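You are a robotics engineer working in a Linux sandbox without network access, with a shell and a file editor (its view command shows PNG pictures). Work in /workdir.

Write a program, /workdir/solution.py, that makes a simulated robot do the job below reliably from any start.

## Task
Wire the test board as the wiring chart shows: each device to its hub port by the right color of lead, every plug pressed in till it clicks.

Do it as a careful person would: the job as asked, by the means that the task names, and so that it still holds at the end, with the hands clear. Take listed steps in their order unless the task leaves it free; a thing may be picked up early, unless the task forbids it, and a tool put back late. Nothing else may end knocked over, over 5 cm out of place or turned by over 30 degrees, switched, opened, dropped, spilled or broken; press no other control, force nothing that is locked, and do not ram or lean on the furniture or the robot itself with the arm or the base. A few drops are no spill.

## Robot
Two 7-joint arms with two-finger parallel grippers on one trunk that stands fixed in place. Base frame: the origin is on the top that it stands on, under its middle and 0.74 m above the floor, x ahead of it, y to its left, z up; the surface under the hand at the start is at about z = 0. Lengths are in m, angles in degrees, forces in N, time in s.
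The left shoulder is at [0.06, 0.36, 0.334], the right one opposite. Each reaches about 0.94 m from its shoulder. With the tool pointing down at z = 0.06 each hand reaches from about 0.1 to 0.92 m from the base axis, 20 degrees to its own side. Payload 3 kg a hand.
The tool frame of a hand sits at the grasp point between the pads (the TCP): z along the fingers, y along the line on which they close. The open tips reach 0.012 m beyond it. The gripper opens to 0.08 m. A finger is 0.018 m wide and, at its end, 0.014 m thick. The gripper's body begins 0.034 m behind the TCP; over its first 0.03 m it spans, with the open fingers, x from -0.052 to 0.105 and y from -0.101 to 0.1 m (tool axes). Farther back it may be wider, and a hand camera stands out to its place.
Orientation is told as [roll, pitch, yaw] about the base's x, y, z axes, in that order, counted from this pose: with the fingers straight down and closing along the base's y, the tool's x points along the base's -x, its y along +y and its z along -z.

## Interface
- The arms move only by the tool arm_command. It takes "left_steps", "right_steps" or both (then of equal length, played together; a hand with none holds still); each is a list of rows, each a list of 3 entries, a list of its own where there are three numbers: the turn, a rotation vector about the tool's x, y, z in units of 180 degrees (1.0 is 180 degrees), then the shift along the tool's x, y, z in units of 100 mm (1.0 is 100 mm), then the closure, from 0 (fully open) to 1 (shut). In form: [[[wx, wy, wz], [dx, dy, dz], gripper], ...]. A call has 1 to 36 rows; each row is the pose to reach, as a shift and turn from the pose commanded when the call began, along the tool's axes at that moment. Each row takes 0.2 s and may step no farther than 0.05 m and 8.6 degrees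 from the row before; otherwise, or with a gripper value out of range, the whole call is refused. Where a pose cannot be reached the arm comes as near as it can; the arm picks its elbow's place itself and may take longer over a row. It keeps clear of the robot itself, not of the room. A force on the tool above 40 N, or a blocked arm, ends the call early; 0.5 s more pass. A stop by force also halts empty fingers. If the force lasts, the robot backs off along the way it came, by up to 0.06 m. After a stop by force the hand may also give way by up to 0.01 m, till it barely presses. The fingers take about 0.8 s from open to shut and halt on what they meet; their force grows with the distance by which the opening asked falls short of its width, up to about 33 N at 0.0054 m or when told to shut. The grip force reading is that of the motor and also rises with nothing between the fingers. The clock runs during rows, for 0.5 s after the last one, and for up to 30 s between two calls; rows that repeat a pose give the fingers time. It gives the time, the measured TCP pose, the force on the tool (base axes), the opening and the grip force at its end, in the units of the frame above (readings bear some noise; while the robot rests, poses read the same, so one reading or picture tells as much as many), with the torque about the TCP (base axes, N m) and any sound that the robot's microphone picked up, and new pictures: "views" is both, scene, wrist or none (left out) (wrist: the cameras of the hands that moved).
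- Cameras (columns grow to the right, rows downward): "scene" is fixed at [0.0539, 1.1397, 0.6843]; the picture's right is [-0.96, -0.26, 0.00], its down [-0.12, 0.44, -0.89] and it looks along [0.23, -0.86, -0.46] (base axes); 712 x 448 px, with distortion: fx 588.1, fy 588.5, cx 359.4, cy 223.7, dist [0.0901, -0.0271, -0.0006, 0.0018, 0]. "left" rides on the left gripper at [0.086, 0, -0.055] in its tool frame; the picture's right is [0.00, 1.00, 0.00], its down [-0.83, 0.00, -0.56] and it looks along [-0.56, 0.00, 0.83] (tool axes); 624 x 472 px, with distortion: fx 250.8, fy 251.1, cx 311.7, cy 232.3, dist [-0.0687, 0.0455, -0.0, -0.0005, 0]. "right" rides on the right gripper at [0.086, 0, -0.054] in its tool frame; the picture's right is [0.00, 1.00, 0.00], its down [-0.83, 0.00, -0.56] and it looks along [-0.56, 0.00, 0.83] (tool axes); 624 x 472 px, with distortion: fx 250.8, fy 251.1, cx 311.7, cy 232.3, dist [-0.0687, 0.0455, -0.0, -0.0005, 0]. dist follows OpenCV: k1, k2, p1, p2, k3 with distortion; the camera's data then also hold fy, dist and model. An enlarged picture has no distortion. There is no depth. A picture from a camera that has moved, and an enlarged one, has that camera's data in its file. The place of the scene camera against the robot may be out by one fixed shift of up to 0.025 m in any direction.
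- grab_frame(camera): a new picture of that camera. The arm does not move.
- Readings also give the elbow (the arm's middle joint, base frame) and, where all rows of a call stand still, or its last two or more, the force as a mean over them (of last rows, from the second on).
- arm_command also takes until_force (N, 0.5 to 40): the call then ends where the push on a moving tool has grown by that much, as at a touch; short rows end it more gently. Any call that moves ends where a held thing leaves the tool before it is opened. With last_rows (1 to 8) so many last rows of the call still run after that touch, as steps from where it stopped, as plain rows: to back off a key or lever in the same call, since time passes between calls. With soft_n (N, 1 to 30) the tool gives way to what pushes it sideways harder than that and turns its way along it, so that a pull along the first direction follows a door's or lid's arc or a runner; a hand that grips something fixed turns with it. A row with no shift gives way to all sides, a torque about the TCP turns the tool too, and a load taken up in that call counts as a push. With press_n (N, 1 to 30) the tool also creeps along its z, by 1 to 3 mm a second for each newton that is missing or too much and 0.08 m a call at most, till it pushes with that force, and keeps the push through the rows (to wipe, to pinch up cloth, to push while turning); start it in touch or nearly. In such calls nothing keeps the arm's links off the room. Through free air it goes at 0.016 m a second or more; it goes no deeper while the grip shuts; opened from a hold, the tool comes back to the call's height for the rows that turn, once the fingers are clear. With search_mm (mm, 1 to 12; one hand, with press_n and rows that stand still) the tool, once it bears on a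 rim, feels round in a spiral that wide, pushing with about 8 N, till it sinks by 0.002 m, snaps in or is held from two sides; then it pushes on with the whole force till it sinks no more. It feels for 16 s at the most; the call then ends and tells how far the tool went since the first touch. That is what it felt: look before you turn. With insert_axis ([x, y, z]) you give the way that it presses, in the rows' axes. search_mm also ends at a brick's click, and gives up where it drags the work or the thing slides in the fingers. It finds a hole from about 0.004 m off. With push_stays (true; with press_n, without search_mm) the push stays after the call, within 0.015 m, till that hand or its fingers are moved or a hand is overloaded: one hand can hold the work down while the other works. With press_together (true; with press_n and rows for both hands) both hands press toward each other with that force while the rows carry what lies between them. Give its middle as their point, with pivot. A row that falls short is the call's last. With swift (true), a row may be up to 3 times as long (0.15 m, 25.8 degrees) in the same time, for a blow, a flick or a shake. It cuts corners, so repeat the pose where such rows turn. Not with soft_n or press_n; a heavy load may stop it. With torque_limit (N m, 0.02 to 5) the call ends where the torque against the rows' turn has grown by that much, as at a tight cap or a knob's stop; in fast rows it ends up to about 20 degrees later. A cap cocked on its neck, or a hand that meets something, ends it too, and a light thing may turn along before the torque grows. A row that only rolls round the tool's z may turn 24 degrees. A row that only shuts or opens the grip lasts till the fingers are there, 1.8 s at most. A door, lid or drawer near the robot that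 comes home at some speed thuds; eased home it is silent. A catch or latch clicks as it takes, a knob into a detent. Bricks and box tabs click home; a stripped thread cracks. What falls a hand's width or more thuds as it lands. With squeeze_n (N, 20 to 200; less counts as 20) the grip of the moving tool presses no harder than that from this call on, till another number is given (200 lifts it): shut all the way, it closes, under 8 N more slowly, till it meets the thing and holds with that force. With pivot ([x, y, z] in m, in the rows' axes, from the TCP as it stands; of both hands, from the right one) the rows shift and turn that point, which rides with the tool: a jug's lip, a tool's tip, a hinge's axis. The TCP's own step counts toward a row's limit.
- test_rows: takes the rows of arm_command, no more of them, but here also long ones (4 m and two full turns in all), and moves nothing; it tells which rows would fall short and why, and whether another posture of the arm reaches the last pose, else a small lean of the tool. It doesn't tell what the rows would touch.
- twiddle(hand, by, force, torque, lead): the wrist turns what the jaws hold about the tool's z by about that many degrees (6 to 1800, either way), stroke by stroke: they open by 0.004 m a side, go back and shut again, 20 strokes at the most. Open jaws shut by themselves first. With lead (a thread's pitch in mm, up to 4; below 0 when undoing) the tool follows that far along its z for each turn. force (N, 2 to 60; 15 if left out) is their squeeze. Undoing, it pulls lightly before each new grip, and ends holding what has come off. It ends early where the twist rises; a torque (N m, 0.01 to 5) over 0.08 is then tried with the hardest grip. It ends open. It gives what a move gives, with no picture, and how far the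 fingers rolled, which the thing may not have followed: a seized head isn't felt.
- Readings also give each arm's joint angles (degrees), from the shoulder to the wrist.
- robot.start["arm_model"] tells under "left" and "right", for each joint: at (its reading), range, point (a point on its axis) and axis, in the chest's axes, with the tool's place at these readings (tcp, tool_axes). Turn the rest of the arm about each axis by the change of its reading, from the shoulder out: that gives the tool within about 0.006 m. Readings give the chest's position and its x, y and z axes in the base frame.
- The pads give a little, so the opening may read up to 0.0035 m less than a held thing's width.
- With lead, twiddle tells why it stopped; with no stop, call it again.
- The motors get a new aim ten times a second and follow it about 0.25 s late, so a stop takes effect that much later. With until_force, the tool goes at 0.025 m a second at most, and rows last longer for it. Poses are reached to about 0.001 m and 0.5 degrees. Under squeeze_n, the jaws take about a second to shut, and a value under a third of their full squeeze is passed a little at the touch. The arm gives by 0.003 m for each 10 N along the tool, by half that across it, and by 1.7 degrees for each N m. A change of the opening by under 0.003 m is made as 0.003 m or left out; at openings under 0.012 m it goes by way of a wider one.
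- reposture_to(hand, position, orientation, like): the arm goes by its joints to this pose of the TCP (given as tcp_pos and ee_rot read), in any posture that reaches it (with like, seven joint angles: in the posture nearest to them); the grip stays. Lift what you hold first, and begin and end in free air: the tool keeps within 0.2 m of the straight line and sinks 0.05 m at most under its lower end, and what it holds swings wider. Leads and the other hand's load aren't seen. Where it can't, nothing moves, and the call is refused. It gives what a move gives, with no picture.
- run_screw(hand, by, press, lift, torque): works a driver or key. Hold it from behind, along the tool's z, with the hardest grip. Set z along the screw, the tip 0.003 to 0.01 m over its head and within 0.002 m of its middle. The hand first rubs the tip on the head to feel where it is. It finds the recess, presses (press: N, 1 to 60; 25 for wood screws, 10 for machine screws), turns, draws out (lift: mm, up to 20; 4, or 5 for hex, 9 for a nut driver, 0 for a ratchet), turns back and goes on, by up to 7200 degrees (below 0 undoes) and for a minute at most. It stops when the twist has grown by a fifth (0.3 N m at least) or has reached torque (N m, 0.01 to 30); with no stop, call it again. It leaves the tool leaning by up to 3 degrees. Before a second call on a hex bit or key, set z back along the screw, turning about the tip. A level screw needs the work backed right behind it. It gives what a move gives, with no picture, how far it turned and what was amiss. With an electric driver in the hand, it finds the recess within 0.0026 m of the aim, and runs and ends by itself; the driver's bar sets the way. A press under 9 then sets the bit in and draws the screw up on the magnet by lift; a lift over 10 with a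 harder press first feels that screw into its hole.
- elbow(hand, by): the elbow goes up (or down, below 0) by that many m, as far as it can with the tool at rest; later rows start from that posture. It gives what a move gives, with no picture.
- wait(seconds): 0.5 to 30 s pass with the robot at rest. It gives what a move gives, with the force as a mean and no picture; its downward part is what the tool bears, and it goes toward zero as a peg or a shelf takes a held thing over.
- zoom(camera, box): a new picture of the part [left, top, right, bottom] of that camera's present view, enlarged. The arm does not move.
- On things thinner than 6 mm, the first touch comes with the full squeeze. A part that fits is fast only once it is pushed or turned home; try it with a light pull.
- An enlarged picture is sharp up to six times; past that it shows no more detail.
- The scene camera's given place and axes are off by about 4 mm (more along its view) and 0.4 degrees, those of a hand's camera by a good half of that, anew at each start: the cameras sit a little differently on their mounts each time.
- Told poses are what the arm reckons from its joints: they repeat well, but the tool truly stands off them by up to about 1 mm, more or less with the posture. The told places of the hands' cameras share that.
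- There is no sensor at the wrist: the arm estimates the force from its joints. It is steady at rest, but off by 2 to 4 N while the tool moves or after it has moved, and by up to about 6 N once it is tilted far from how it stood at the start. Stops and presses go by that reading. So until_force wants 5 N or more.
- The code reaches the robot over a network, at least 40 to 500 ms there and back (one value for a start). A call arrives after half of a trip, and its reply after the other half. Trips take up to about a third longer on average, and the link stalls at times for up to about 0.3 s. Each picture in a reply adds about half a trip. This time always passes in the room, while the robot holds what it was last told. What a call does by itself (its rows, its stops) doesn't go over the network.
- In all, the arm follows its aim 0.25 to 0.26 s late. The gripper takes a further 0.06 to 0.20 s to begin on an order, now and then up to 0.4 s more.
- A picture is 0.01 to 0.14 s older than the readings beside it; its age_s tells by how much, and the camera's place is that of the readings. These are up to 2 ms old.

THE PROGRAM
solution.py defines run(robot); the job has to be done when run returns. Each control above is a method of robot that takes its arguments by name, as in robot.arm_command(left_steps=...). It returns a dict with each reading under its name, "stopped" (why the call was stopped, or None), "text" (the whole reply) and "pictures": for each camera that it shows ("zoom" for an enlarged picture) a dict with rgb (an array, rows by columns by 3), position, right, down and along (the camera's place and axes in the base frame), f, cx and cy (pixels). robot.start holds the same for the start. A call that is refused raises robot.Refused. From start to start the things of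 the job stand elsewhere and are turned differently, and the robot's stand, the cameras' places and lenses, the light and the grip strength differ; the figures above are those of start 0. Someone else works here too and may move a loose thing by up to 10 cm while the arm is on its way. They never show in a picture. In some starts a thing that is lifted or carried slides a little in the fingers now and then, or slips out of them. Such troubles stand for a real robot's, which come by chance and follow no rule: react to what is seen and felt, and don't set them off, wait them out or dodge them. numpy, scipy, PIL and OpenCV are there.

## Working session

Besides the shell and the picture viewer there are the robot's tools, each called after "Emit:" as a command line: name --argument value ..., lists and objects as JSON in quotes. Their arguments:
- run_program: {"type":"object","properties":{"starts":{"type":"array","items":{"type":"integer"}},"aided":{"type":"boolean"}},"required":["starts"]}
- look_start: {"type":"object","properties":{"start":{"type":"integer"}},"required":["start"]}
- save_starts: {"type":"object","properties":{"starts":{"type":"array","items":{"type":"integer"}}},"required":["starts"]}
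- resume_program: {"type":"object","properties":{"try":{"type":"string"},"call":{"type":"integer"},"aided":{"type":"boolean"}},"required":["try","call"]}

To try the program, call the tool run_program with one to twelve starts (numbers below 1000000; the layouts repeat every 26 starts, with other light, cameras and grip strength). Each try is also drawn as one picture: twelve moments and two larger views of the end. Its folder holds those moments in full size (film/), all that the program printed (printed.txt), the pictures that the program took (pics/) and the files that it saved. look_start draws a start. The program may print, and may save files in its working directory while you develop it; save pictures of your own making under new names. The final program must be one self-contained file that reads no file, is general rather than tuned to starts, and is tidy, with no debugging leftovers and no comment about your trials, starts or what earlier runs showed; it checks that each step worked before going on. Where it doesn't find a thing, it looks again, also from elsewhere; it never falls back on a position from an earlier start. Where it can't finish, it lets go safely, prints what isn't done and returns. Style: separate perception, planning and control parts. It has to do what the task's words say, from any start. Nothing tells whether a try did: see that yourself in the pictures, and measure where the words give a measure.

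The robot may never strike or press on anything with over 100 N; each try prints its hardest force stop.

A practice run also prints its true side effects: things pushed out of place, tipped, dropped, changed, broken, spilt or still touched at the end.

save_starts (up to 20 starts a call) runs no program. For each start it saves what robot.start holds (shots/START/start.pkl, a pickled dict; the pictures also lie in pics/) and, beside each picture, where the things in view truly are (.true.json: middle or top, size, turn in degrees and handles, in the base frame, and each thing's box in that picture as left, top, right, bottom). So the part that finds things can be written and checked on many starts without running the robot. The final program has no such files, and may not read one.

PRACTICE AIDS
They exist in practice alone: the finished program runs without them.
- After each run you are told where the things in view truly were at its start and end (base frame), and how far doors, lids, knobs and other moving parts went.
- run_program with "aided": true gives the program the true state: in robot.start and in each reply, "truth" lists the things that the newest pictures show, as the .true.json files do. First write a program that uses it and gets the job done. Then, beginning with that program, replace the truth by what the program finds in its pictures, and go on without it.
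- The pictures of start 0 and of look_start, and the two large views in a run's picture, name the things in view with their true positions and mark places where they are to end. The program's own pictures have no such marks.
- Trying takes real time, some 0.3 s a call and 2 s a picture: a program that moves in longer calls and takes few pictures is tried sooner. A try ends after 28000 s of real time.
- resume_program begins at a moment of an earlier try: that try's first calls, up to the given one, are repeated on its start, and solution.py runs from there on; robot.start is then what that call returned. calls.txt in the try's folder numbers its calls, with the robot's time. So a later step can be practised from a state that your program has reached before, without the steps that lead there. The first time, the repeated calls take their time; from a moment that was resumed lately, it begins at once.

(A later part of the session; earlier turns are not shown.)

```bash
cd /workdir; sed -n 1,420p src/f_control.py
```

```text
# ======================================================================================
# Control
# ======================================================================================

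SETBACKS = (Trouble, ValueError, IndexError, cv2.error)
MOST_EFFORT = 60  # a wire that has cost this much is given up
MOST_DRAGS = 4
VIEWPOINTS = ((0.0, 0.0), (-0.05, 0.25), (0.0, -0.2), (0.12, 0.0))  # shifts of an overview, ahead and inward


class Rig:
    """The robot's calls, in terms of poses and finger openings."""

    def __init__(self, robot):
        self.robot = robot
        self.state = robot.start
        self.closure = {hand: 1 - WIDE / 0.08 for hand in HANDS}

    def pose(self, hand):
        rotation = Rotation.from_euler("xyz", self.state[f"{hand}_ee_rot"], degrees=True).as_matrix()
        return pose_of(rotation @ TOOL_DOWN, self.state[f"{hand}_tcp_pos"])

    def joints(self, hand):
        return np.array(self.state[f"{hand}_joint angles"], float)

    def gap(self, hand):
        return self.state[f"{hand}_finger_gap"]

    def holds(self, hand):
        return self.closure[hand] == 1 and self.gap(hand) > 0.002

    def heard_click(self):
        return any(sound in str(self.state["heard"]) for sound in ("snap", "click"))

    def call(self, control, **arguments):
        try:
            self.state = {**self.state, "heard": "", **getattr(self.robot, control)(**arguments)}
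        except self.robot.Refused as refusal:
            raise Trouble(f"the robot refused {control}: {refusal}") from None
        dev_call(self, control, arguments)  # DEV
        return self.state

    def rows(self, hand, steps, **options):
        """Play (rotation vector, shift) steps, counted from where the tool was last told to be."""
        rows = [[(spin / np.pi).tolist(), (shift * 10).tolist(), float(self.closure[hand])] for spin, shift in steps]
        return self.call("arm_command", **{f"{hand}_steps": rows}, **options)

    def line(self, hand, pose, stride=0.025, **options):
        """Take the tool straight to a pose and let it settle there."""
        spin, shift = pose_step(self.pose(hand), pose)
        count = int(np.clip(np.ceil(max(np.linalg.norm(shift) / stride, np.degrees(np.linalg.norm(spin)) / 6)), 1, 35))
        shares = np.append(np.arange(1, count + 1) / count, 1)
        return self.rows(hand, [(spin * share, shift * share) for share in shares], **options)

    def push(self, hand, shifts):
        """Move the tool's aim through shifts in the base frame; against resistance this builds up force."""
        return self.rows(hand, [(np.zeros(3), shift) for shift in np.vstack([shifts, shifts[-1]]) @ self.pose(hand)[:3, :3]])

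    def stay(self, hand, count=2, **options):
        return self.rows(hand, [(np.zeros(3), np.zeros(3))] * count, **options)

    def set_fingers(self, hand, opening):
        closure = 1 - opening / 0.08
        if closure != self.closure[hand]:
            self.closure[hand] = closure
            self.stay(hand, 3)

    def glide(self, hand, poses):
        """Take the tool through poses that lie close together."""
        for first in range(0, len(poses), 20):
            part = list(poses[first:first + 20])
            if self.rows(hand, [pose_step(self.pose(hand), pose) for pose in part + part[-1:]])["stopped"]:
                break

    def reposture(self, hand, pose, joints):
        """Go to a posture by the joints.  Tells whether the robot took the order."""
        angles = roll_pitch_yaw(pose[:3, :3] @ TOOL_DOWN)
        try:
            self.call("reposture_to", hand=hand, position=pose[:3, 3].tolist(), orientation=angles, like=joints.tolist())
        except Trouble:
            dev_note("refused", joints.round())  # DEV
            return False
        return True

    def wait(self, seconds):
        self.call("wait", seconds=seconds)

    def snapshot(self, hand):
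        return self.call("grab_frame", camera=hand)["pictures"][hand]


class Job:
    """Surveys the bench, then connects one plug after the other."""

    def __init__(self, robot):
        self.rig = Rig(robot)
        self.bench = Bench()
        self.planner = Planner(robot.start, self.bench)
        self.gains, self.mounts = {}, {hand: np.eye(4) for hand in HANDS}
        self.boards = {}  # the board's pose as each arm reckons it
        self.wires = []
        self.wire = None  # the one in hand
        self.held = {}  # hand -> plug in its axes, in the order in which they were gripped
        self.escort = None  # the one begun last
        self.failures = 0  # steps in a row that did not work out

    # ---- what is known ---------------------------------------------------------------

    def open_holes(self, wire):
        return [hole for hole in self.bench.board.holes_of(wire) if hole not in self.bench.seated]

    def wires_to_do(self):
        return [wire for wire in self.wires if self.open_holes(wire) and wire.effort < MOST_EFFORT]

    def wires_at_issue(self):
        return self.wires_to_do() if self.wire is None else [self.wire]

    def seated_hole(self, wire):
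        return next((hole for hole in self.bench.board.holes_of(wire) if hole in self.bench.seated), None)

    def load(self, hand):
        if hand not in self.held:
            return None
        other, hole = OTHER[hand], self.seated_hole(self.wire)
        if other in self.held:
            return Load(self.held[hand], anchor=place(self.rig.pose(other), self.held[other].at(PLUG_LENGTH)))
        return Load(self.held[hand], hole is None, None if hole is None else self.bench.cable_exit(hole))

    def check_grips(self):
        for hand in list(self.held):
            if not self.rig.holds(hand):
                del self.held[hand]
                raise Trouble(f"the {self.wire.colour} plug slipped out of the {hand} hand")

    # ---- moving ----------------------------------------------------------------------

    def is_at(self, hand, joints):
        spin, shift = pose_step(self.rig.pose(hand), self.planner.arms[hand].tool(joints))
        return np.abs(joints - self.rig.joints(hand)).max() < 8 and np.linalg.norm(shift) < 0.003 and np.linalg.norm(spin) < 0.02

    def follow(self, hand, postures):
        arm = self.planner.arms[hand]
        for joints in postures:
            pose = arm.tool(joints)
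            if not self.rig.reposture(hand, pose, joints):
                self.rig.glide(hand, arm.sweep(self.rig.joints(hand), joints))
            stopped = self.rig.state["stopped"]
            self.check_grips()
            if stopped or np.linalg.norm(self.rig.pose(hand)[:3, 3] - pose[:3, 3]) > 0.01:
                raise Trouble(f"the {hand} arm did not get through: {stopped}")

    def travel(self, hand, joints, load=None):
        if not self.is_at(hand, joints):
            self.follow(hand, self.planner.route(hand, self.rig.joints(hand), joints, self.rig.joints(OTHER[hand]),
                                                 load or self.load(hand), self.load(OTHER[hand])))

    def park(self, hand):
        self.travel(hand, PARKED)

    def move_straight(self, hand, pose, tolerance=0.003, **options):
        for _ in range(2):
            stopped = self.rig.line(hand, pose, **options)["stopped"]
            self.check_grips()
            spin, shift = pose_step(self.rig.pose(hand), pose)
            if max(np.linalg.norm(shift), 0.08 * np.linalg.norm(spin)) < tolerance:
                return
            if stopped:
                break
        raise Trouble(f"the {hand} hand fell short of its aim: {stopped}")

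    def go_and_look(self, hand, poses, costs=0.0):
        """Go to the best of the poses that can be reached, and take a picture."""
        now, other = self.rig.joints(hand), self.rig.joints(OTHER[hand])
        reaches = self.planner.reaches(hand, poses, costs, least=0.025, other=other)
        if not reaches:
            raise Trouble(f"the {hand} hand cannot get to where it should look from")
        self.travel(hand, min(reaches, key=lambda reach: reach.cost + np.abs(reach.joints - now).max() / 100).joints)
        return self.look(hand)

    # ---- looking ---------------------------------------------------------------------

    def look(self, hand, pause=0.5):
        self.rig.wait(pause)
        data = self.rig.snapshot(hand)
        if hand not in self.gains:
            self.gains[hand] = white_balance(Picture(data))
        fingers = carried(self.rig.pose(hand)[None], finger_balls(self.rig.gap(hand)))[0]
        other = self.planner.shape(OTHER[hand], self.rig.joints(OTHER[hand]))[0]
        blockers = np.vstack([fingers, other] + [arm.foot for arm in self.planner.arms.values()])
        dev_picture(self, hand, blockers, data)  # DEV
        return Picture(data, self.gains[hand], self.mounts[hand], blockers)

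    def overview(self, hand, ahead, inward):
        """A picture of one half of the bench."""
        side = 1 if hand == "left" else -1
        self.park(OTHER[hand])
        return self.go_and_look(hand, pose_of(turn([0, 1, 0], 15) @ TOOL_DOWN, [0.38 + ahead, side * (0.27 - inward), 0.42]))

    def survey(self):
        """Find the board and the chart, read the chart and calibrate the hands' cameras."""
        for hand in HANDS:
            pose = self.rig.pose(hand)
            self.move_straight(hand, shifted(pose, [-0.03, 0.0, max(0.42 - pose[2, 3], 0.0)]), 0.02)
        for hand in HANDS:
            board = self.locate_board(hand)
            if not self.wires:
                self.locate_chart(hand)
            self.calibrate_camera(hand, board)
        self.find_leads()

    def locate_board(self, hand):
        for ahead, inward in ((-0.03, 0.27), (0.0, 0.1), (0.05, 0.37), (0.1, 0.2)):
            board = find_board(self.overview(hand, ahead, inward))
            if board is not None:
                self.bench.board = self.bench.board or board
                return board
        raise Trouble("the test board is not to be seen")

    def locate_chart(self, hand):
        y = self.bench.board.middle[1]
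        for position, pitch in (((0.36, y, 0.4), -15), ((0.38, y - 0.12, 0.45), -10), ((0.38, y + 0.12, 0.45), -10),
                                ((0.33, y, 0.5), -20)):
            picture = self.go_and_look(hand, pose_of(turn([0, 1, 0], pitch) @ TOOL_DOWN, position))
            chart = find_chart(picture)
            wires = chart and read_chart(picture, chart)
            if wires:
                self.bench.chart, self.wires = chart, wires
                return
        raise Trouble("the wiring chart cannot be read")

    def calibrate_camera(self, hand, board):
        side, sightings = 1 if hand == "left" else -1, []
        for yaw, height in ((0, 0.17), (-100, 0.15), (-190, 0.17), (30, 0.2), (-60, 0.13)):
            poses = [pose_of(turn(UP, side * yaw) @ TOOL_DOWN, flat(board.middle) + [ahead, 0, height]) for ahead in (0, 0.03)]
            picture = self.go_and_look(hand, poses, [0, 1])
            rings = find_rings(picture, board if sightings else find_board(picture) or board)
            if len(rings) < 6:
                continue
            sightings.append((picture, rings))
            board, self.mounts[hand], misses = calibrate(sightings, board)
            dev_note("calibrate", hand, board.pose[:3, 3], board.yaw, len(rings), np.median(misses), misses.max(), self.mounts[hand][:3, 3])  # DEV
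            if len(sightings) >= 3 and np.median(misses) < 1.5:
                self.boards[hand] = self.bench.board = board
                return
        raise Trouble(f"the {hand} camera does not make out the sockets")

    def missing(self, colour):
        """How many plugs of a lead are neither seated nor known to lie somewhere."""
        return 2 - list(self.bench.seated.values()).count(colour) - len(self.bench.loose[colour])

    def find_leads(self, colours=tuple(LEAD_HUES)):
        """Look over the bench till all loose plugs of these leads are found."""
        for colour in colours:
            self.bench.loose[colour] = []
        for ahead, inward in np.roll(VIEWPOINTS, -self.failures, axis=0):
            for hand in HANDS[::-1]:
                picture = self.overview(hand, ahead, inward)
                note_bins(self.bench, picture)
                note_leads(self.bench, picture, self.rig.pose(hand)[:3, 3], 0.33)
            if not any(self.missing(colour) for colour in colours):
                return

    def inspect(self):
        """Look whether each plug still stands in its hole; one that does not counts as loose again."""
        unseen = list(self.bench.seated)
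        for (ahead, inward), hand in product(VIEWPOINTS[1::-1], HANDS):
            if unseen:
                picture = self.overview(hand, ahead, inward)
                unseen = [hole for hole in unseen if not shows_seated(picture, self.bench, hole)]
        for hole in unseen:
            print(f"Setback: a {self.bench.seated.pop(hole)} plug is no longer in its hole")

    # ---- handling a plug -------------------------------------------------------------

    def approach(self, grasp, plug, any_way):
        """Go over a plug and look again, till the grasp that was planned suits what is seen."""
        hand, colour = grasp.hand, self.wire.colour
        self.park(OTHER[hand])
        for _ in range(4):
            self.rig.set_fingers(hand, grasp.opening)
            self.travel(hand, grasp.ready)
            far = self.look(hand)
            note_leads(self.bench, far, plug.middle, 0.16)
            plug = min(self.bench.loose[colour], key=lambda seen: np.linalg.norm(seen.middle - plug.middle), default=None)
            options = [] if plug is None else self.planner.grasps(hand, plug, any_way)
            if not options:
                raise Trouble(f"the {colour} plug is not where the {hand} hand can pick it up")
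            here = self.rig.joints(hand)
            grasp = min(options, key=lambda option: option.cost + np.abs(option.ready - here).max() / 20)
            if np.abs(grasp.ready - here).max() > 15 or not far.shows(plug.middle, 100):
                continue
            self.rig.set_fingers(hand, grasp.opening)
            self.move_straight(hand, backed_off(grasp.pose, 0.045))
            near = self.look(hand)
            views = [(picture, picture.lead_tint(colour)) for picture in (far, near)]
            seen = fit_plug(views, plug, UP, (0.003, 0.01, 0.01, 5, 20))
            dev_plug(self, "near", colour, seen)  # DEV
            if seen.match > 0.55 + 8 * np.linalg.norm(seen.middle - plug.middle):
                self.bench.loose[colour] = [seen if known is plug else known for known in self.bench.loose[colour]]
                options = self.planner.grasps(hand, seen, any_way)
                options = [option for option in options if np.abs(option.joints - grasp.joints).max() < 20]
                if options:
                    return options[0], seen
                if np.linalg.norm(seen.tip - plug.tip) < 0.004:
                    return replace(grasp, pose=shifted(grasp.pose, flat(seen.tip - plug.tip))), seen
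            self.move_straight(hand, backed_off(grasp.pose, PICK_STANDOFF))
        raise Trouble(f"the {colour} plug could not be made out well enough")

    def keep_over(self, hand, plug):
        """Keep the open fingers round a plug that gives way as the hand bears on its arched cable."""
        for _ in range(3):
            picture = self.look(hand)
            views = [(picture, picture.lead_tint(self.wire.colour))]
            fits = [fit_plug(views, Plug(plug.at(back), plug.axis), UP, (0.001, 0.005, 0.01, 3, 15)) for back in (0, 0.01, 0.02)]
            seen = max(fits, key=lambda fit: fit.match)
            shift = flat(seen.tip - plug.tip)
            dev_note("keep", seen.match, shift)  # DEV
            if seen.match < 0.55 or np.linalg.norm(shift) < 0.003:
                break
            self.move_straight(hand, shifted(self.rig.pose(hand), shift), stride=0.005, until_force=9)
            plug = seen
        return plug

    def grip(self, hand, plug, behind_tip):
        """Shut the fingers on a plug, and note how it must lie between them."""
        self.rig.set_fingers(hand, 0.0)
        if self.rig.gap(hand) < 0.01:
            raise Trouble(f"the {hand} hand missed the {self.wire.colour} plug")
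        self.held[hand] = between_pads(plug.seen_from(self.rig.pose(hand)), behind_tip)

    def let_go(self, hand, opening, distance):
        self.held.pop(hand, None)
        self.rig.set_fingers(hand, opening)
        self.move_straight(hand, backed_off(self.rig.pose(hand), distance), 0.02)

    def measure_held(self, hand, second_view=None, trusted=False):
        """Look how the plug lies in a hand.  Returns that hand's picture."""
        pictures = [self.look(hand)] + ([] if second_view is None else [second_view])
        self.check_grips()
        pose = self.rig.pose(hand)
        plug = fit_held_plug(pictures, self.wire.colour, self.held[hand].placed(pose), pose, trusted)
        dev_plug(self, "held " + hand, self.wire.colour, plug, pose)  # DEV
        if plug.match < 0.35:
            raise Trouble(f"the {self.wire.colour} plug cannot be made out in the {hand} hand")
        self.held[hand] = plug.seen_from(pose)
        return pictures[0]

    def pick(self, grasp, plug, any_way):
        """Pick a plug up from the bench."""
        hand, colour = grasp.hand, self.wire.colour
        try:
            grasp, plug = self.approach(grasp, plug, any_way)
        finally:
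            self.bench.attempts.append(grasp)
        self.rig.set_fingers(hand, grasp.opening)
        self.move_straight(hand, backed_off(grasp.pose, 0.02))
        self.move_straight(hand, grasp.pose, stride=0.005, until_force=9)
        if self.seated_hole(self.wire) is not None:
            plug = self.keep_over(hand, plug)
        self.bench.loose[colour], self.bench.cables[colour] = [], np.zeros((0, 3))
        self.grip(hand, plug, BODY_MIDDLE if any_way else NUT_GRIP)
        self.move_straight(hand, backed_off(self.rig.pose(hand), 0.012), 0.02)
        if self.rig.gap(hand) > 2 * PLUG_RADIUS + 0.0015:
            self.let_go(hand, grasp.opening, PICK_STANDOFF)
            raise Trouble(f"the {hand} hand took hold of more than the {colour} plug")
        self.move_straight(hand, backed_off(self.rig.pose(hand), 0.058), 0.02)
        self.measure_held(hand)

    def lift(self, hand):
        """Raise a lead that has no end in a socket till it hangs free."""
        load, pose = self.load(hand), self.rig.pose(hand)
        if load.hanging and load.hanging_nut(pose)[2] < 0.07:
            lifts = self.planner.lifts(hand, self.rig.joints(hand), load)
            if not lifts:
                raise Trouble(f"there is no room to lift the {self.wire.colour} lead")
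            self.travel(hand, lifts[0].joints, Load(load.plug))

    def hand_over(self, giver):
        """Pass a plug to the other hand: from a grip on its nut to one from behind, or the other way round."""
        taker, by_nut = OTHER[giver], is_held_by_nut(self.held[giver])
        self.escort = None
        self.rig.set_fingers(taker, WIDE)
        self.park(taker)
        self.lift(giver)
        if by_nut:
            pairs = self.planner.handovers(giver, self.rig.joints(giver), self.load(giver))
        else:
            pairs = self.planner.hand_backs(giver, self.rig.joints(taker), self.load(giver))
        if not pairs:
            raise Trouble(f"the hands cannot meet with the {self.wire.colour} plug")
        giving, taking = pairs[0]
        self.travel(giver, giving.joints)
        self.travel(taker, taking.ready)
        self.measure_held(giver, self.look(taker))
        is_ready, pose_to_take = (is_held_by_nut, taking_pose) if by_nut else (has_free_nut, nut_pose)
        plug = self.held[giver].placed(self.rig.pose(giver))
        pose = pose_to_take(plug, self.rig.pose(giver))
        if not is_ready(self.held[giver]) or angle_between(pose[:3, 2], taking.pose[:3, 2]) > 15:
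            raise Trouble(f"the {self.wire.colour} plug has slid in the {giver} hand")
        self.move_straight(taker, backed_off(pose, 0.045))
        self.move_straight(taker, pose, stride=0.01, until_force=10)
        self.grip(taker, plug, BODY_GRIP if by_nut else NUT_GRIP)
        self.let_go(giver, WIDE, 0.08)
        self.measure_held(taker, self.look(giver))

    def watch_hanging(self, hand, pose, doubt):
        """Where a plug hangs, from looks at it till it has all but ceased to swing."""
        plugs = []
        for pause in (0.5, 0.9, 0.6, 1.2, 0.75, 1.05, 0.5, 0.9, 0.6, 1.2):
            plug = find_hanging_plug(self.look(hand, pause), self.wire.colour, pose[:3, 3], pose[:3, 2], doubt)
            self.check_grips()
            if plug is not None:
                dev_plug(self, "hanging", self.wire.colour, plug, pose)  # DEV
                plugs = plugs[-2:] + [plug]
            if len(plugs) == 3 and np.ptp([seen.middle @ pose[:3, :3] for seen in plugs], axis=0) @ [0, 0.4, 1] < 0.011:
                break
        if not plugs:
            raise Trouble(f"the hanging {self.wire.colour} plug is not to be seen")
```

```bash
cd /workdir; sed -n 420,710p src/f_control.py
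```

```text
            raise Trouble(f"the hanging {self.wire.colour} plug is not to be seen")
        return Plug(np.mean([seen.tip for seen in plugs], axis=0), unit(sum(seen.axis for seen in plugs)))

    def catch(self, escort):
        """Hold the lead out, and take its hanging plug by the nut with the other hand."""
        hand, holder, pose = escort.catching.hand, escort.end.hand, escort.catching.pose
        self.rig.set_fingers(hand, OPEN)
        self.park(hand)
        self.lift(holder)
        self.travel(holder, escort.path[0])
        self.travel(hand, escort.catching.ready)
        self.escort = escort
        for calming, doubt in ((12, 0.025), (6, 0.004), (10, 0.004)):
            self.rig.wait(calming)
            plug = self.watch_hanging(hand, pose, doubt)
            pose = pose_of(pose[:3, :3], plug.at(NUT_GRIP) + 0.001 * pose[:3, 2])
            self.move_straight(hand, pose, stride=0.015)
            self.rig.set_fingers(hand, 0.0)
            if abs(self.rig.gap(hand) - 2 * PLUG_RADIUS) < 0.002:
                self.held[hand] = between_pads(plug.seen_from(backed_off(pose, 0.003)), NUT_GRIP)
                return
            self.rig.set_fingers(hand, OPEN)
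            self.move_straight(hand, pose @ WATCHING)
        raise Trouble(f"the {hand} hand cannot catch the hanging {self.wire.colour} plug")

    def swap(self, escort):
        """Leave a hanging lead to the other hand, which takes it by the nut of its lower plug."""
        hand, away = escort.end.hand, unit(flat(escort.end.pose[:3, 3] - escort.catching.pose[:3, 3]))
        self.catch(escort)
        self.follow(hand, [*escort.path[1:], escort.end.joints])
        self.held.pop(hand)
        self.rig.set_fingers(hand, OPEN)
        self.move_straight(hand, shifted(self.rig.pose(hand), 0.05 * (UP + away)))

    def lay_down(self, hand):
        """Put what a hand holds on a free part of the bench, the hanging end first."""
        self.park(OTHER[hand])
        self.lift(hand)
        load = self.load(hand)
        above, laying = self.planner.laying(hand, load)
        if laying is None:
            raise Trouble(f"there is no room to lay the {self.wire.colour} plug down")
        self.travel(hand, above)
        self.travel(hand, laying.ready, replace(load, hanging=False))
        self.move_straight(hand, laying.pose, 0.02, stride=0.01, until_force=9)
        self.let_go(hand, OPEN, 0.03)
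        self.move_straight(hand, self.planner.arms[hand].tool(laying.ready), 0.02)

    def drag(self, pinching, end):
        """Draw a lead by its cable into the open, where its plugs can be picked up."""
        hand, colour, spot = pinching.hand, self.wire.colour, place(pinching.pose, 0.012 * UP)
        self.wire.drags += 1
        self.park(OTHER[hand])
        self.rig.set_fingers(hand, WIDE)
        self.travel(hand, pinching.ready)
        note_leads(self.bench, self.look(hand), spot, 0.16)
        if not np.any(np.linalg.norm(self.bench.cables[colour] - spot, axis=1) < 0.012):
            raise Trouble(f"the {colour} cable is no longer where it was")
        self.bench.loose[colour] = []
        self.move_straight(hand, shifted(pinching.pose, DRAG_HEIGHT * UP))
        self.move_straight(hand, pinching.pose, stride=0.0015, until_force=6)
        self.rig.set_fingers(hand, 0.0)
        if self.rig.gap(hand) < 0.001:
            raise Trouble(f"the {hand} hand missed the {colour} cable")
        self.move_straight(hand, shifted(pinching.pose, DRAG_HEIGHT * UP), 0.02)
        self.move_straight(hand, end, 0.02, stride=0.012)
        self.let_go(hand, WIDE, PICK_STANDOFF)

    def aim(self, hand, hole, side):
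        """Bring the pin right over the hole.  Returns the tool's pose for the seated plug, and a picture."""
        seat = Plug(self.boards[hand].holes[hole] - PIN_LENGTH * UP, -UP)
        for _ in range(3):
            before = self.held[hand]
            self.move_straight(hand, shifted(pose_for(before, seat, side), (PIN_LENGTH + 0.022) * UP), until_force=15)
            picture = self.measure_held(hand, trusted=True)
            if not is_held_upright(self.held[hand]):
                raise Trouble(f"the {self.wire.colour} plug has slid in the {hand} hand")
            if np.linalg.norm(self.held[hand].tip - before.tip) < 0.004:
                break
        return pose_for(self.held[hand], seat, side), picture

    def clear_hole(self, hand, hole, seat, cable):
        """Push a cable off a socket with the pin of the held plug."""
        sweep = self.planner.sweep(hand, self.rig.joints(hand), hole, seat, self.held[hand], cable)
        dev_note("sweep", sweep)  # DEV
        if sweep is None:
            return
        start, end = (shifted(seat, shift + PIN_LENGTH * UP) for shift in sweep)
        self.move_straight(hand, shifted(start, 0.022 * UP))
        self.rig.line(hand, shifted(start, -0.003 * UP), stride=0.003, until_force=5)
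        level = np.clip(self.rig.pose(hand)[2, 3] - start[2, 3], -0.0005, 0.001) + 0.0012
        dev_note("level", self.rig.pose(hand)[2, 3] - start[2, 3])  # DEV
        self.rig.line(hand, shifted(start, level * UP))
        self.rig.line(hand, shifted(end, level * UP), stride=0.003, until_force=10)
        self.move_straight(hand, shifted(seat, (PIN_LENGTH + 0.005) * UP))

    def press_in(self, hand, seat):
        """Feel for the hole and press the plug home.  Tells whether it clicked."""
        def offset():
            return self.rig.pose(hand)[:3, 3] - seat[:3, 3]

        self.move_straight(hand, shifted(seat, (PIN_LENGTH + 0.005) * UP), until_force=15)
        self.rig.line(hand, shifted(seat, -0.002 * UP), stride=0.003, until_force=6)
        dev_note("touch", offset()[2])  # DEV
        if not self.rig.heard_click() and offset()[2] > 0.008:
            self.rig.stay(hand, 3, press_n=15, search_mm=5, insert_axis=(-seat[2, :3]).tolist())
            dev_note("searched", offset()[2], offset() @ seat[:3, :3])  # DEV
        if self.rig.heard_click() or offset()[2] > 0.008:
            return self.rig.heard_click()
        # A pin that found the hole from far off leans between the pads: going back sets it upright.
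        side = unit(flat(seat[:3, 0]))
        back = (np.clip(offset() @ side, -0.001, 0.001) - offset() @ side) * side
        pressing = back - np.outer(np.linspace(0, offset()[2] + 0.006, 5), UP)
        rocking = np.outer([0.003, 0.003, -0.003, -0.003, 0.0], side) - 0.0015 * UP
        for shifts in (pressing, rocking, rocking):
            self.rig.push(hand, shifts)
            dev_note("pressed", offset()[2], self.rig.state[hand + "_force"], self.rig.state.get("heard"))  # DEV
            if self.rig.heard_click() or self.rig.state["stopped"]:
                break
        return self.rig.heard_click()

    def insert(self, insertion, hole):
        hand = insertion.hand
        self.bench.attempts.append(insertion)
        for margin in (0.003, 0.014, 0.014):
            seat, picture = self.aim(hand, hole, insertion.pose[:3, 0])
            cable = cable_at_hole(picture, self.bench, hole, self.wire.colour, self.held[hand].placed(self.rig.pose(hand)))
            dev_note("cable", len(cable), np.linalg.norm(cable, axis=1).min() if len(cable) else None)  # DEV
            if np.sum(np.linalg.norm(cable, axis=1) < PLUG_RADIUS + margin) > 5:
                self.clear_hole(hand, hole, seat, cable)
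            if self.press_in(hand, seat):
                self.bench.seated[hole] = self.wire.colour
                self.let_go(hand, NARROW, 0.1)
                return
            self.move_straight(hand, shifted(self.rig.pose(hand), HOLE_STANDOFF * UP), 0.02)
        raise Trouble(f"the {self.wire.colour} plug does not click in")

    def plug_in(self, hand, hole, plan):
        """Put an upright plug into its hole, by an escort or by a plain insertion."""
        if isinstance(plan, Escort):
            self.catch(plan)
            self.follow(hand, plan.path[1:])
            self.insert(plan.end, hole)
        else:
            self.park(OTHER[hand])
            self.travel(hand, plan.ready)
            self.insert(plan, hole)

    # ---- the whole job ---------------------------------------------------------------

    def wiring(self, hand, wire, held=UPRIGHT):
        return self.planner.wiring(hand, self.open_holes(wire), self.seated_hole(wire), held)

    def picks(self, wire):
        """The ways to pick a lead up, each with what it costs to get the lead wired from there."""
        wiring = {hand: self.wiring(hand, wire)[0] for hand in HANDS}
        onward = {hand: min(wiring[OTHER[hand]], SWAP_COST + wiring[hand]) for hand in HANDS}
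        for hand, plug, any_way in product(HANDS, self.bench.loose[wire.colour], (False, True)):
            cost = SWAP_COST + onward[OTHER[hand]] if any_way else onward[hand]
            for grasp in self.planner.grasps(hand, plug, any_way)[:1] if cost < np.inf else []:
                yield cost + grasp.cost, (grasp, plug, any_way)

    def fetch(self):
        """Pick up the plug that is cheapest to go on with.  A lead that is begun, or in the way, comes first."""
        self.wire, wires = None, self.wires_to_do()
        lost = [wire.colour for wire in wires if self.missing(wire.colour)]
        if lost:
            self.find_leads(lost)
        options = []
        for wire in wires:
            is_begun = self.seated_hole(wire) is not None
            on_board = any(self.bench.height_under(plug.middle) > 0.02 for plug in self.bench.loose[wire.colour])
            rank = 2 * self.bench.holes_at_risk(wire, wires) - 20 * is_begun - 10 * on_board
            ways = [(cost, self.pick, arguments) for cost, arguments in self.picks(wire)]
            dragging = DRAG_COST + 3 * wire.drags
            if not is_begun and wire.drags < MOST_DRAGS and all(way[0] > dragging for way in ways):
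                ways += [(dragging, self.drag, drag) for drag in self.planner.drags(wire.colour)[:1]]
            options += [(rank + cost, wire, action, arguments) for cost, action, arguments in ways]
        dev_note("fetch", ['%.1f %s %s %s %d' % (s[0], s[1].colour, s[3][0].hand, s[3][0].pose[:2, 3].round(3), s[3][2] if len(s[3]) > 2 else 2) for s in sorted(options, key=lambda s: s[0])[:4]])  # DEV
        if not options:
            raise Trouble("no plug can be picked up")
        _, self.wire, action, arguments = min(options, key=lambda option: option[0])
        action(*arguments)

    def advance(self):
        """Take the next step, going by what the hands hold."""
        dev_step(self)  # DEV
        if not self.held:
            return self.fetch()
        (hand, held), = self.held.items()
        if self.failures < 2 and is_held_upright(held):
            _, hole, plan = self.wiring(hand, self.wire, held)
            if plan is not None:
                return self.plug_in(hand, hole, plan)
        if self.failures < 2 and is_held_by_nut(held):
            cost = self.wiring(OTHER[hand], self.wire)[0]
            if cost < np.inf and cost <= SWAP_COST + self.wiring(hand, self.wire)[0]:
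                return self.hand_over(hand)
        if self.failures < 3 and self.load(hand).hanging and (escort := self.planner.swap(hand, held)):
            return self.swap(escort)
        if self.failures < 4 and has_free_nut(held):
            return self.hand_over(hand)
        return self.lay_down(hand)

    def retrace(self, hand):
        """Go back up the way of an escort, so that the lead is straight before its lower plug is let go."""
        if self.escort is not None and self.escort.end.hand == hand:
            heights = self.planner.arms[hand].tool(self.escort.path)[:, 2, 3]
            self.follow(hand, self.escort.path[heights > self.rig.pose(hand)[2, 3]][::-1])

    def recover(self):
        """After a step that went wrong, get the hands clear, with one of them at most holding a plug."""
        self.held = {hand: plug for hand, plug in self.held.items() if self.rig.holds(hand)}
        for hand in self.held:
            pose = self.rig.pose(hand)
            if pose[2, 3] < 0.1:
                self.rig.line(hand, shifted(pose, (0.13 - pose[2, 3]) * UP))
        if len(self.held) == 2:
            holder, catcher = self.held
            with suppress(Trouble):
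                self.retrace(holder)
            self.held.pop(catcher, None)
        for hand in HANDS:
            if hand not in self.held:
                if self.rig.closure[hand] == 1:
                    self.rig.set_fingers(hand, NARROW if self.rig.pose(hand)[2, 3] < 0.1 else WIDE)
                pose = self.planner.retreat(hand, self.rig.joints(hand), self.rig.joints(OTHER[hand]))
                if pose is not None:
                    self.rig.line(hand, pose)

    def clear_hands(self):
        """Put down what is held, and take both hands out of the way as far as that goes."""
        for hand in list(self.held):
            with suppress(*SETBACKS):
                self.lay_down(hand)
        self.held, self.failures = {}, 0
        with suppress(*SETBACKS):
            self.recover()
        for hand in sorted(HANDS, key=lambda hand: -self.rig.pose(hand)[2, 3]):
            with suppress(*SETBACKS):
                self.park(hand)

    def try_step(self):
        try:
            self.advance()
            self.failures = 0
        except SETBACKS as trouble:
            print("Setback:", trouble)
            dev_setback(trouble)  # DEV
            self.failures += 1
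            with suppress(*SETBACKS):
                self.recover()
        for wire in self.wires_at_issue():
            wire.effort += 1 + self.failures
            if self.failures:
                self.bench.loose[wire.colour] = []
        if self.wire is not None and self.wire.effort >= MOST_EFFORT:
            self.clear_hands()

    def wire_up(self):
        while self.wires_to_do():
            self.try_step()
            if not self.wires_to_do():
                self.inspect()

    def report(self):
        if not self.wires:
            print("Not done: none of the leads is wired.")
        for wire in self.wires:
            verdict = "Not done" if self.open_holes(wire) else "Done"
            print(f"{verdict}: {wire.colour} lead from device {wire.device + 1} to port {wire.port + 1}.")


def run(robot):
    job = Job(robot)
    try:
        dev_main(job)  # DEV
        job.survey()
        job.wire_up()
    except SETBACKS as trouble:
        print("Stopped:", trouble)
        dev_setback(trouble)  # DEV
    job.clear_hands()
    job.report()
    dev_end(job)  # DEV
```

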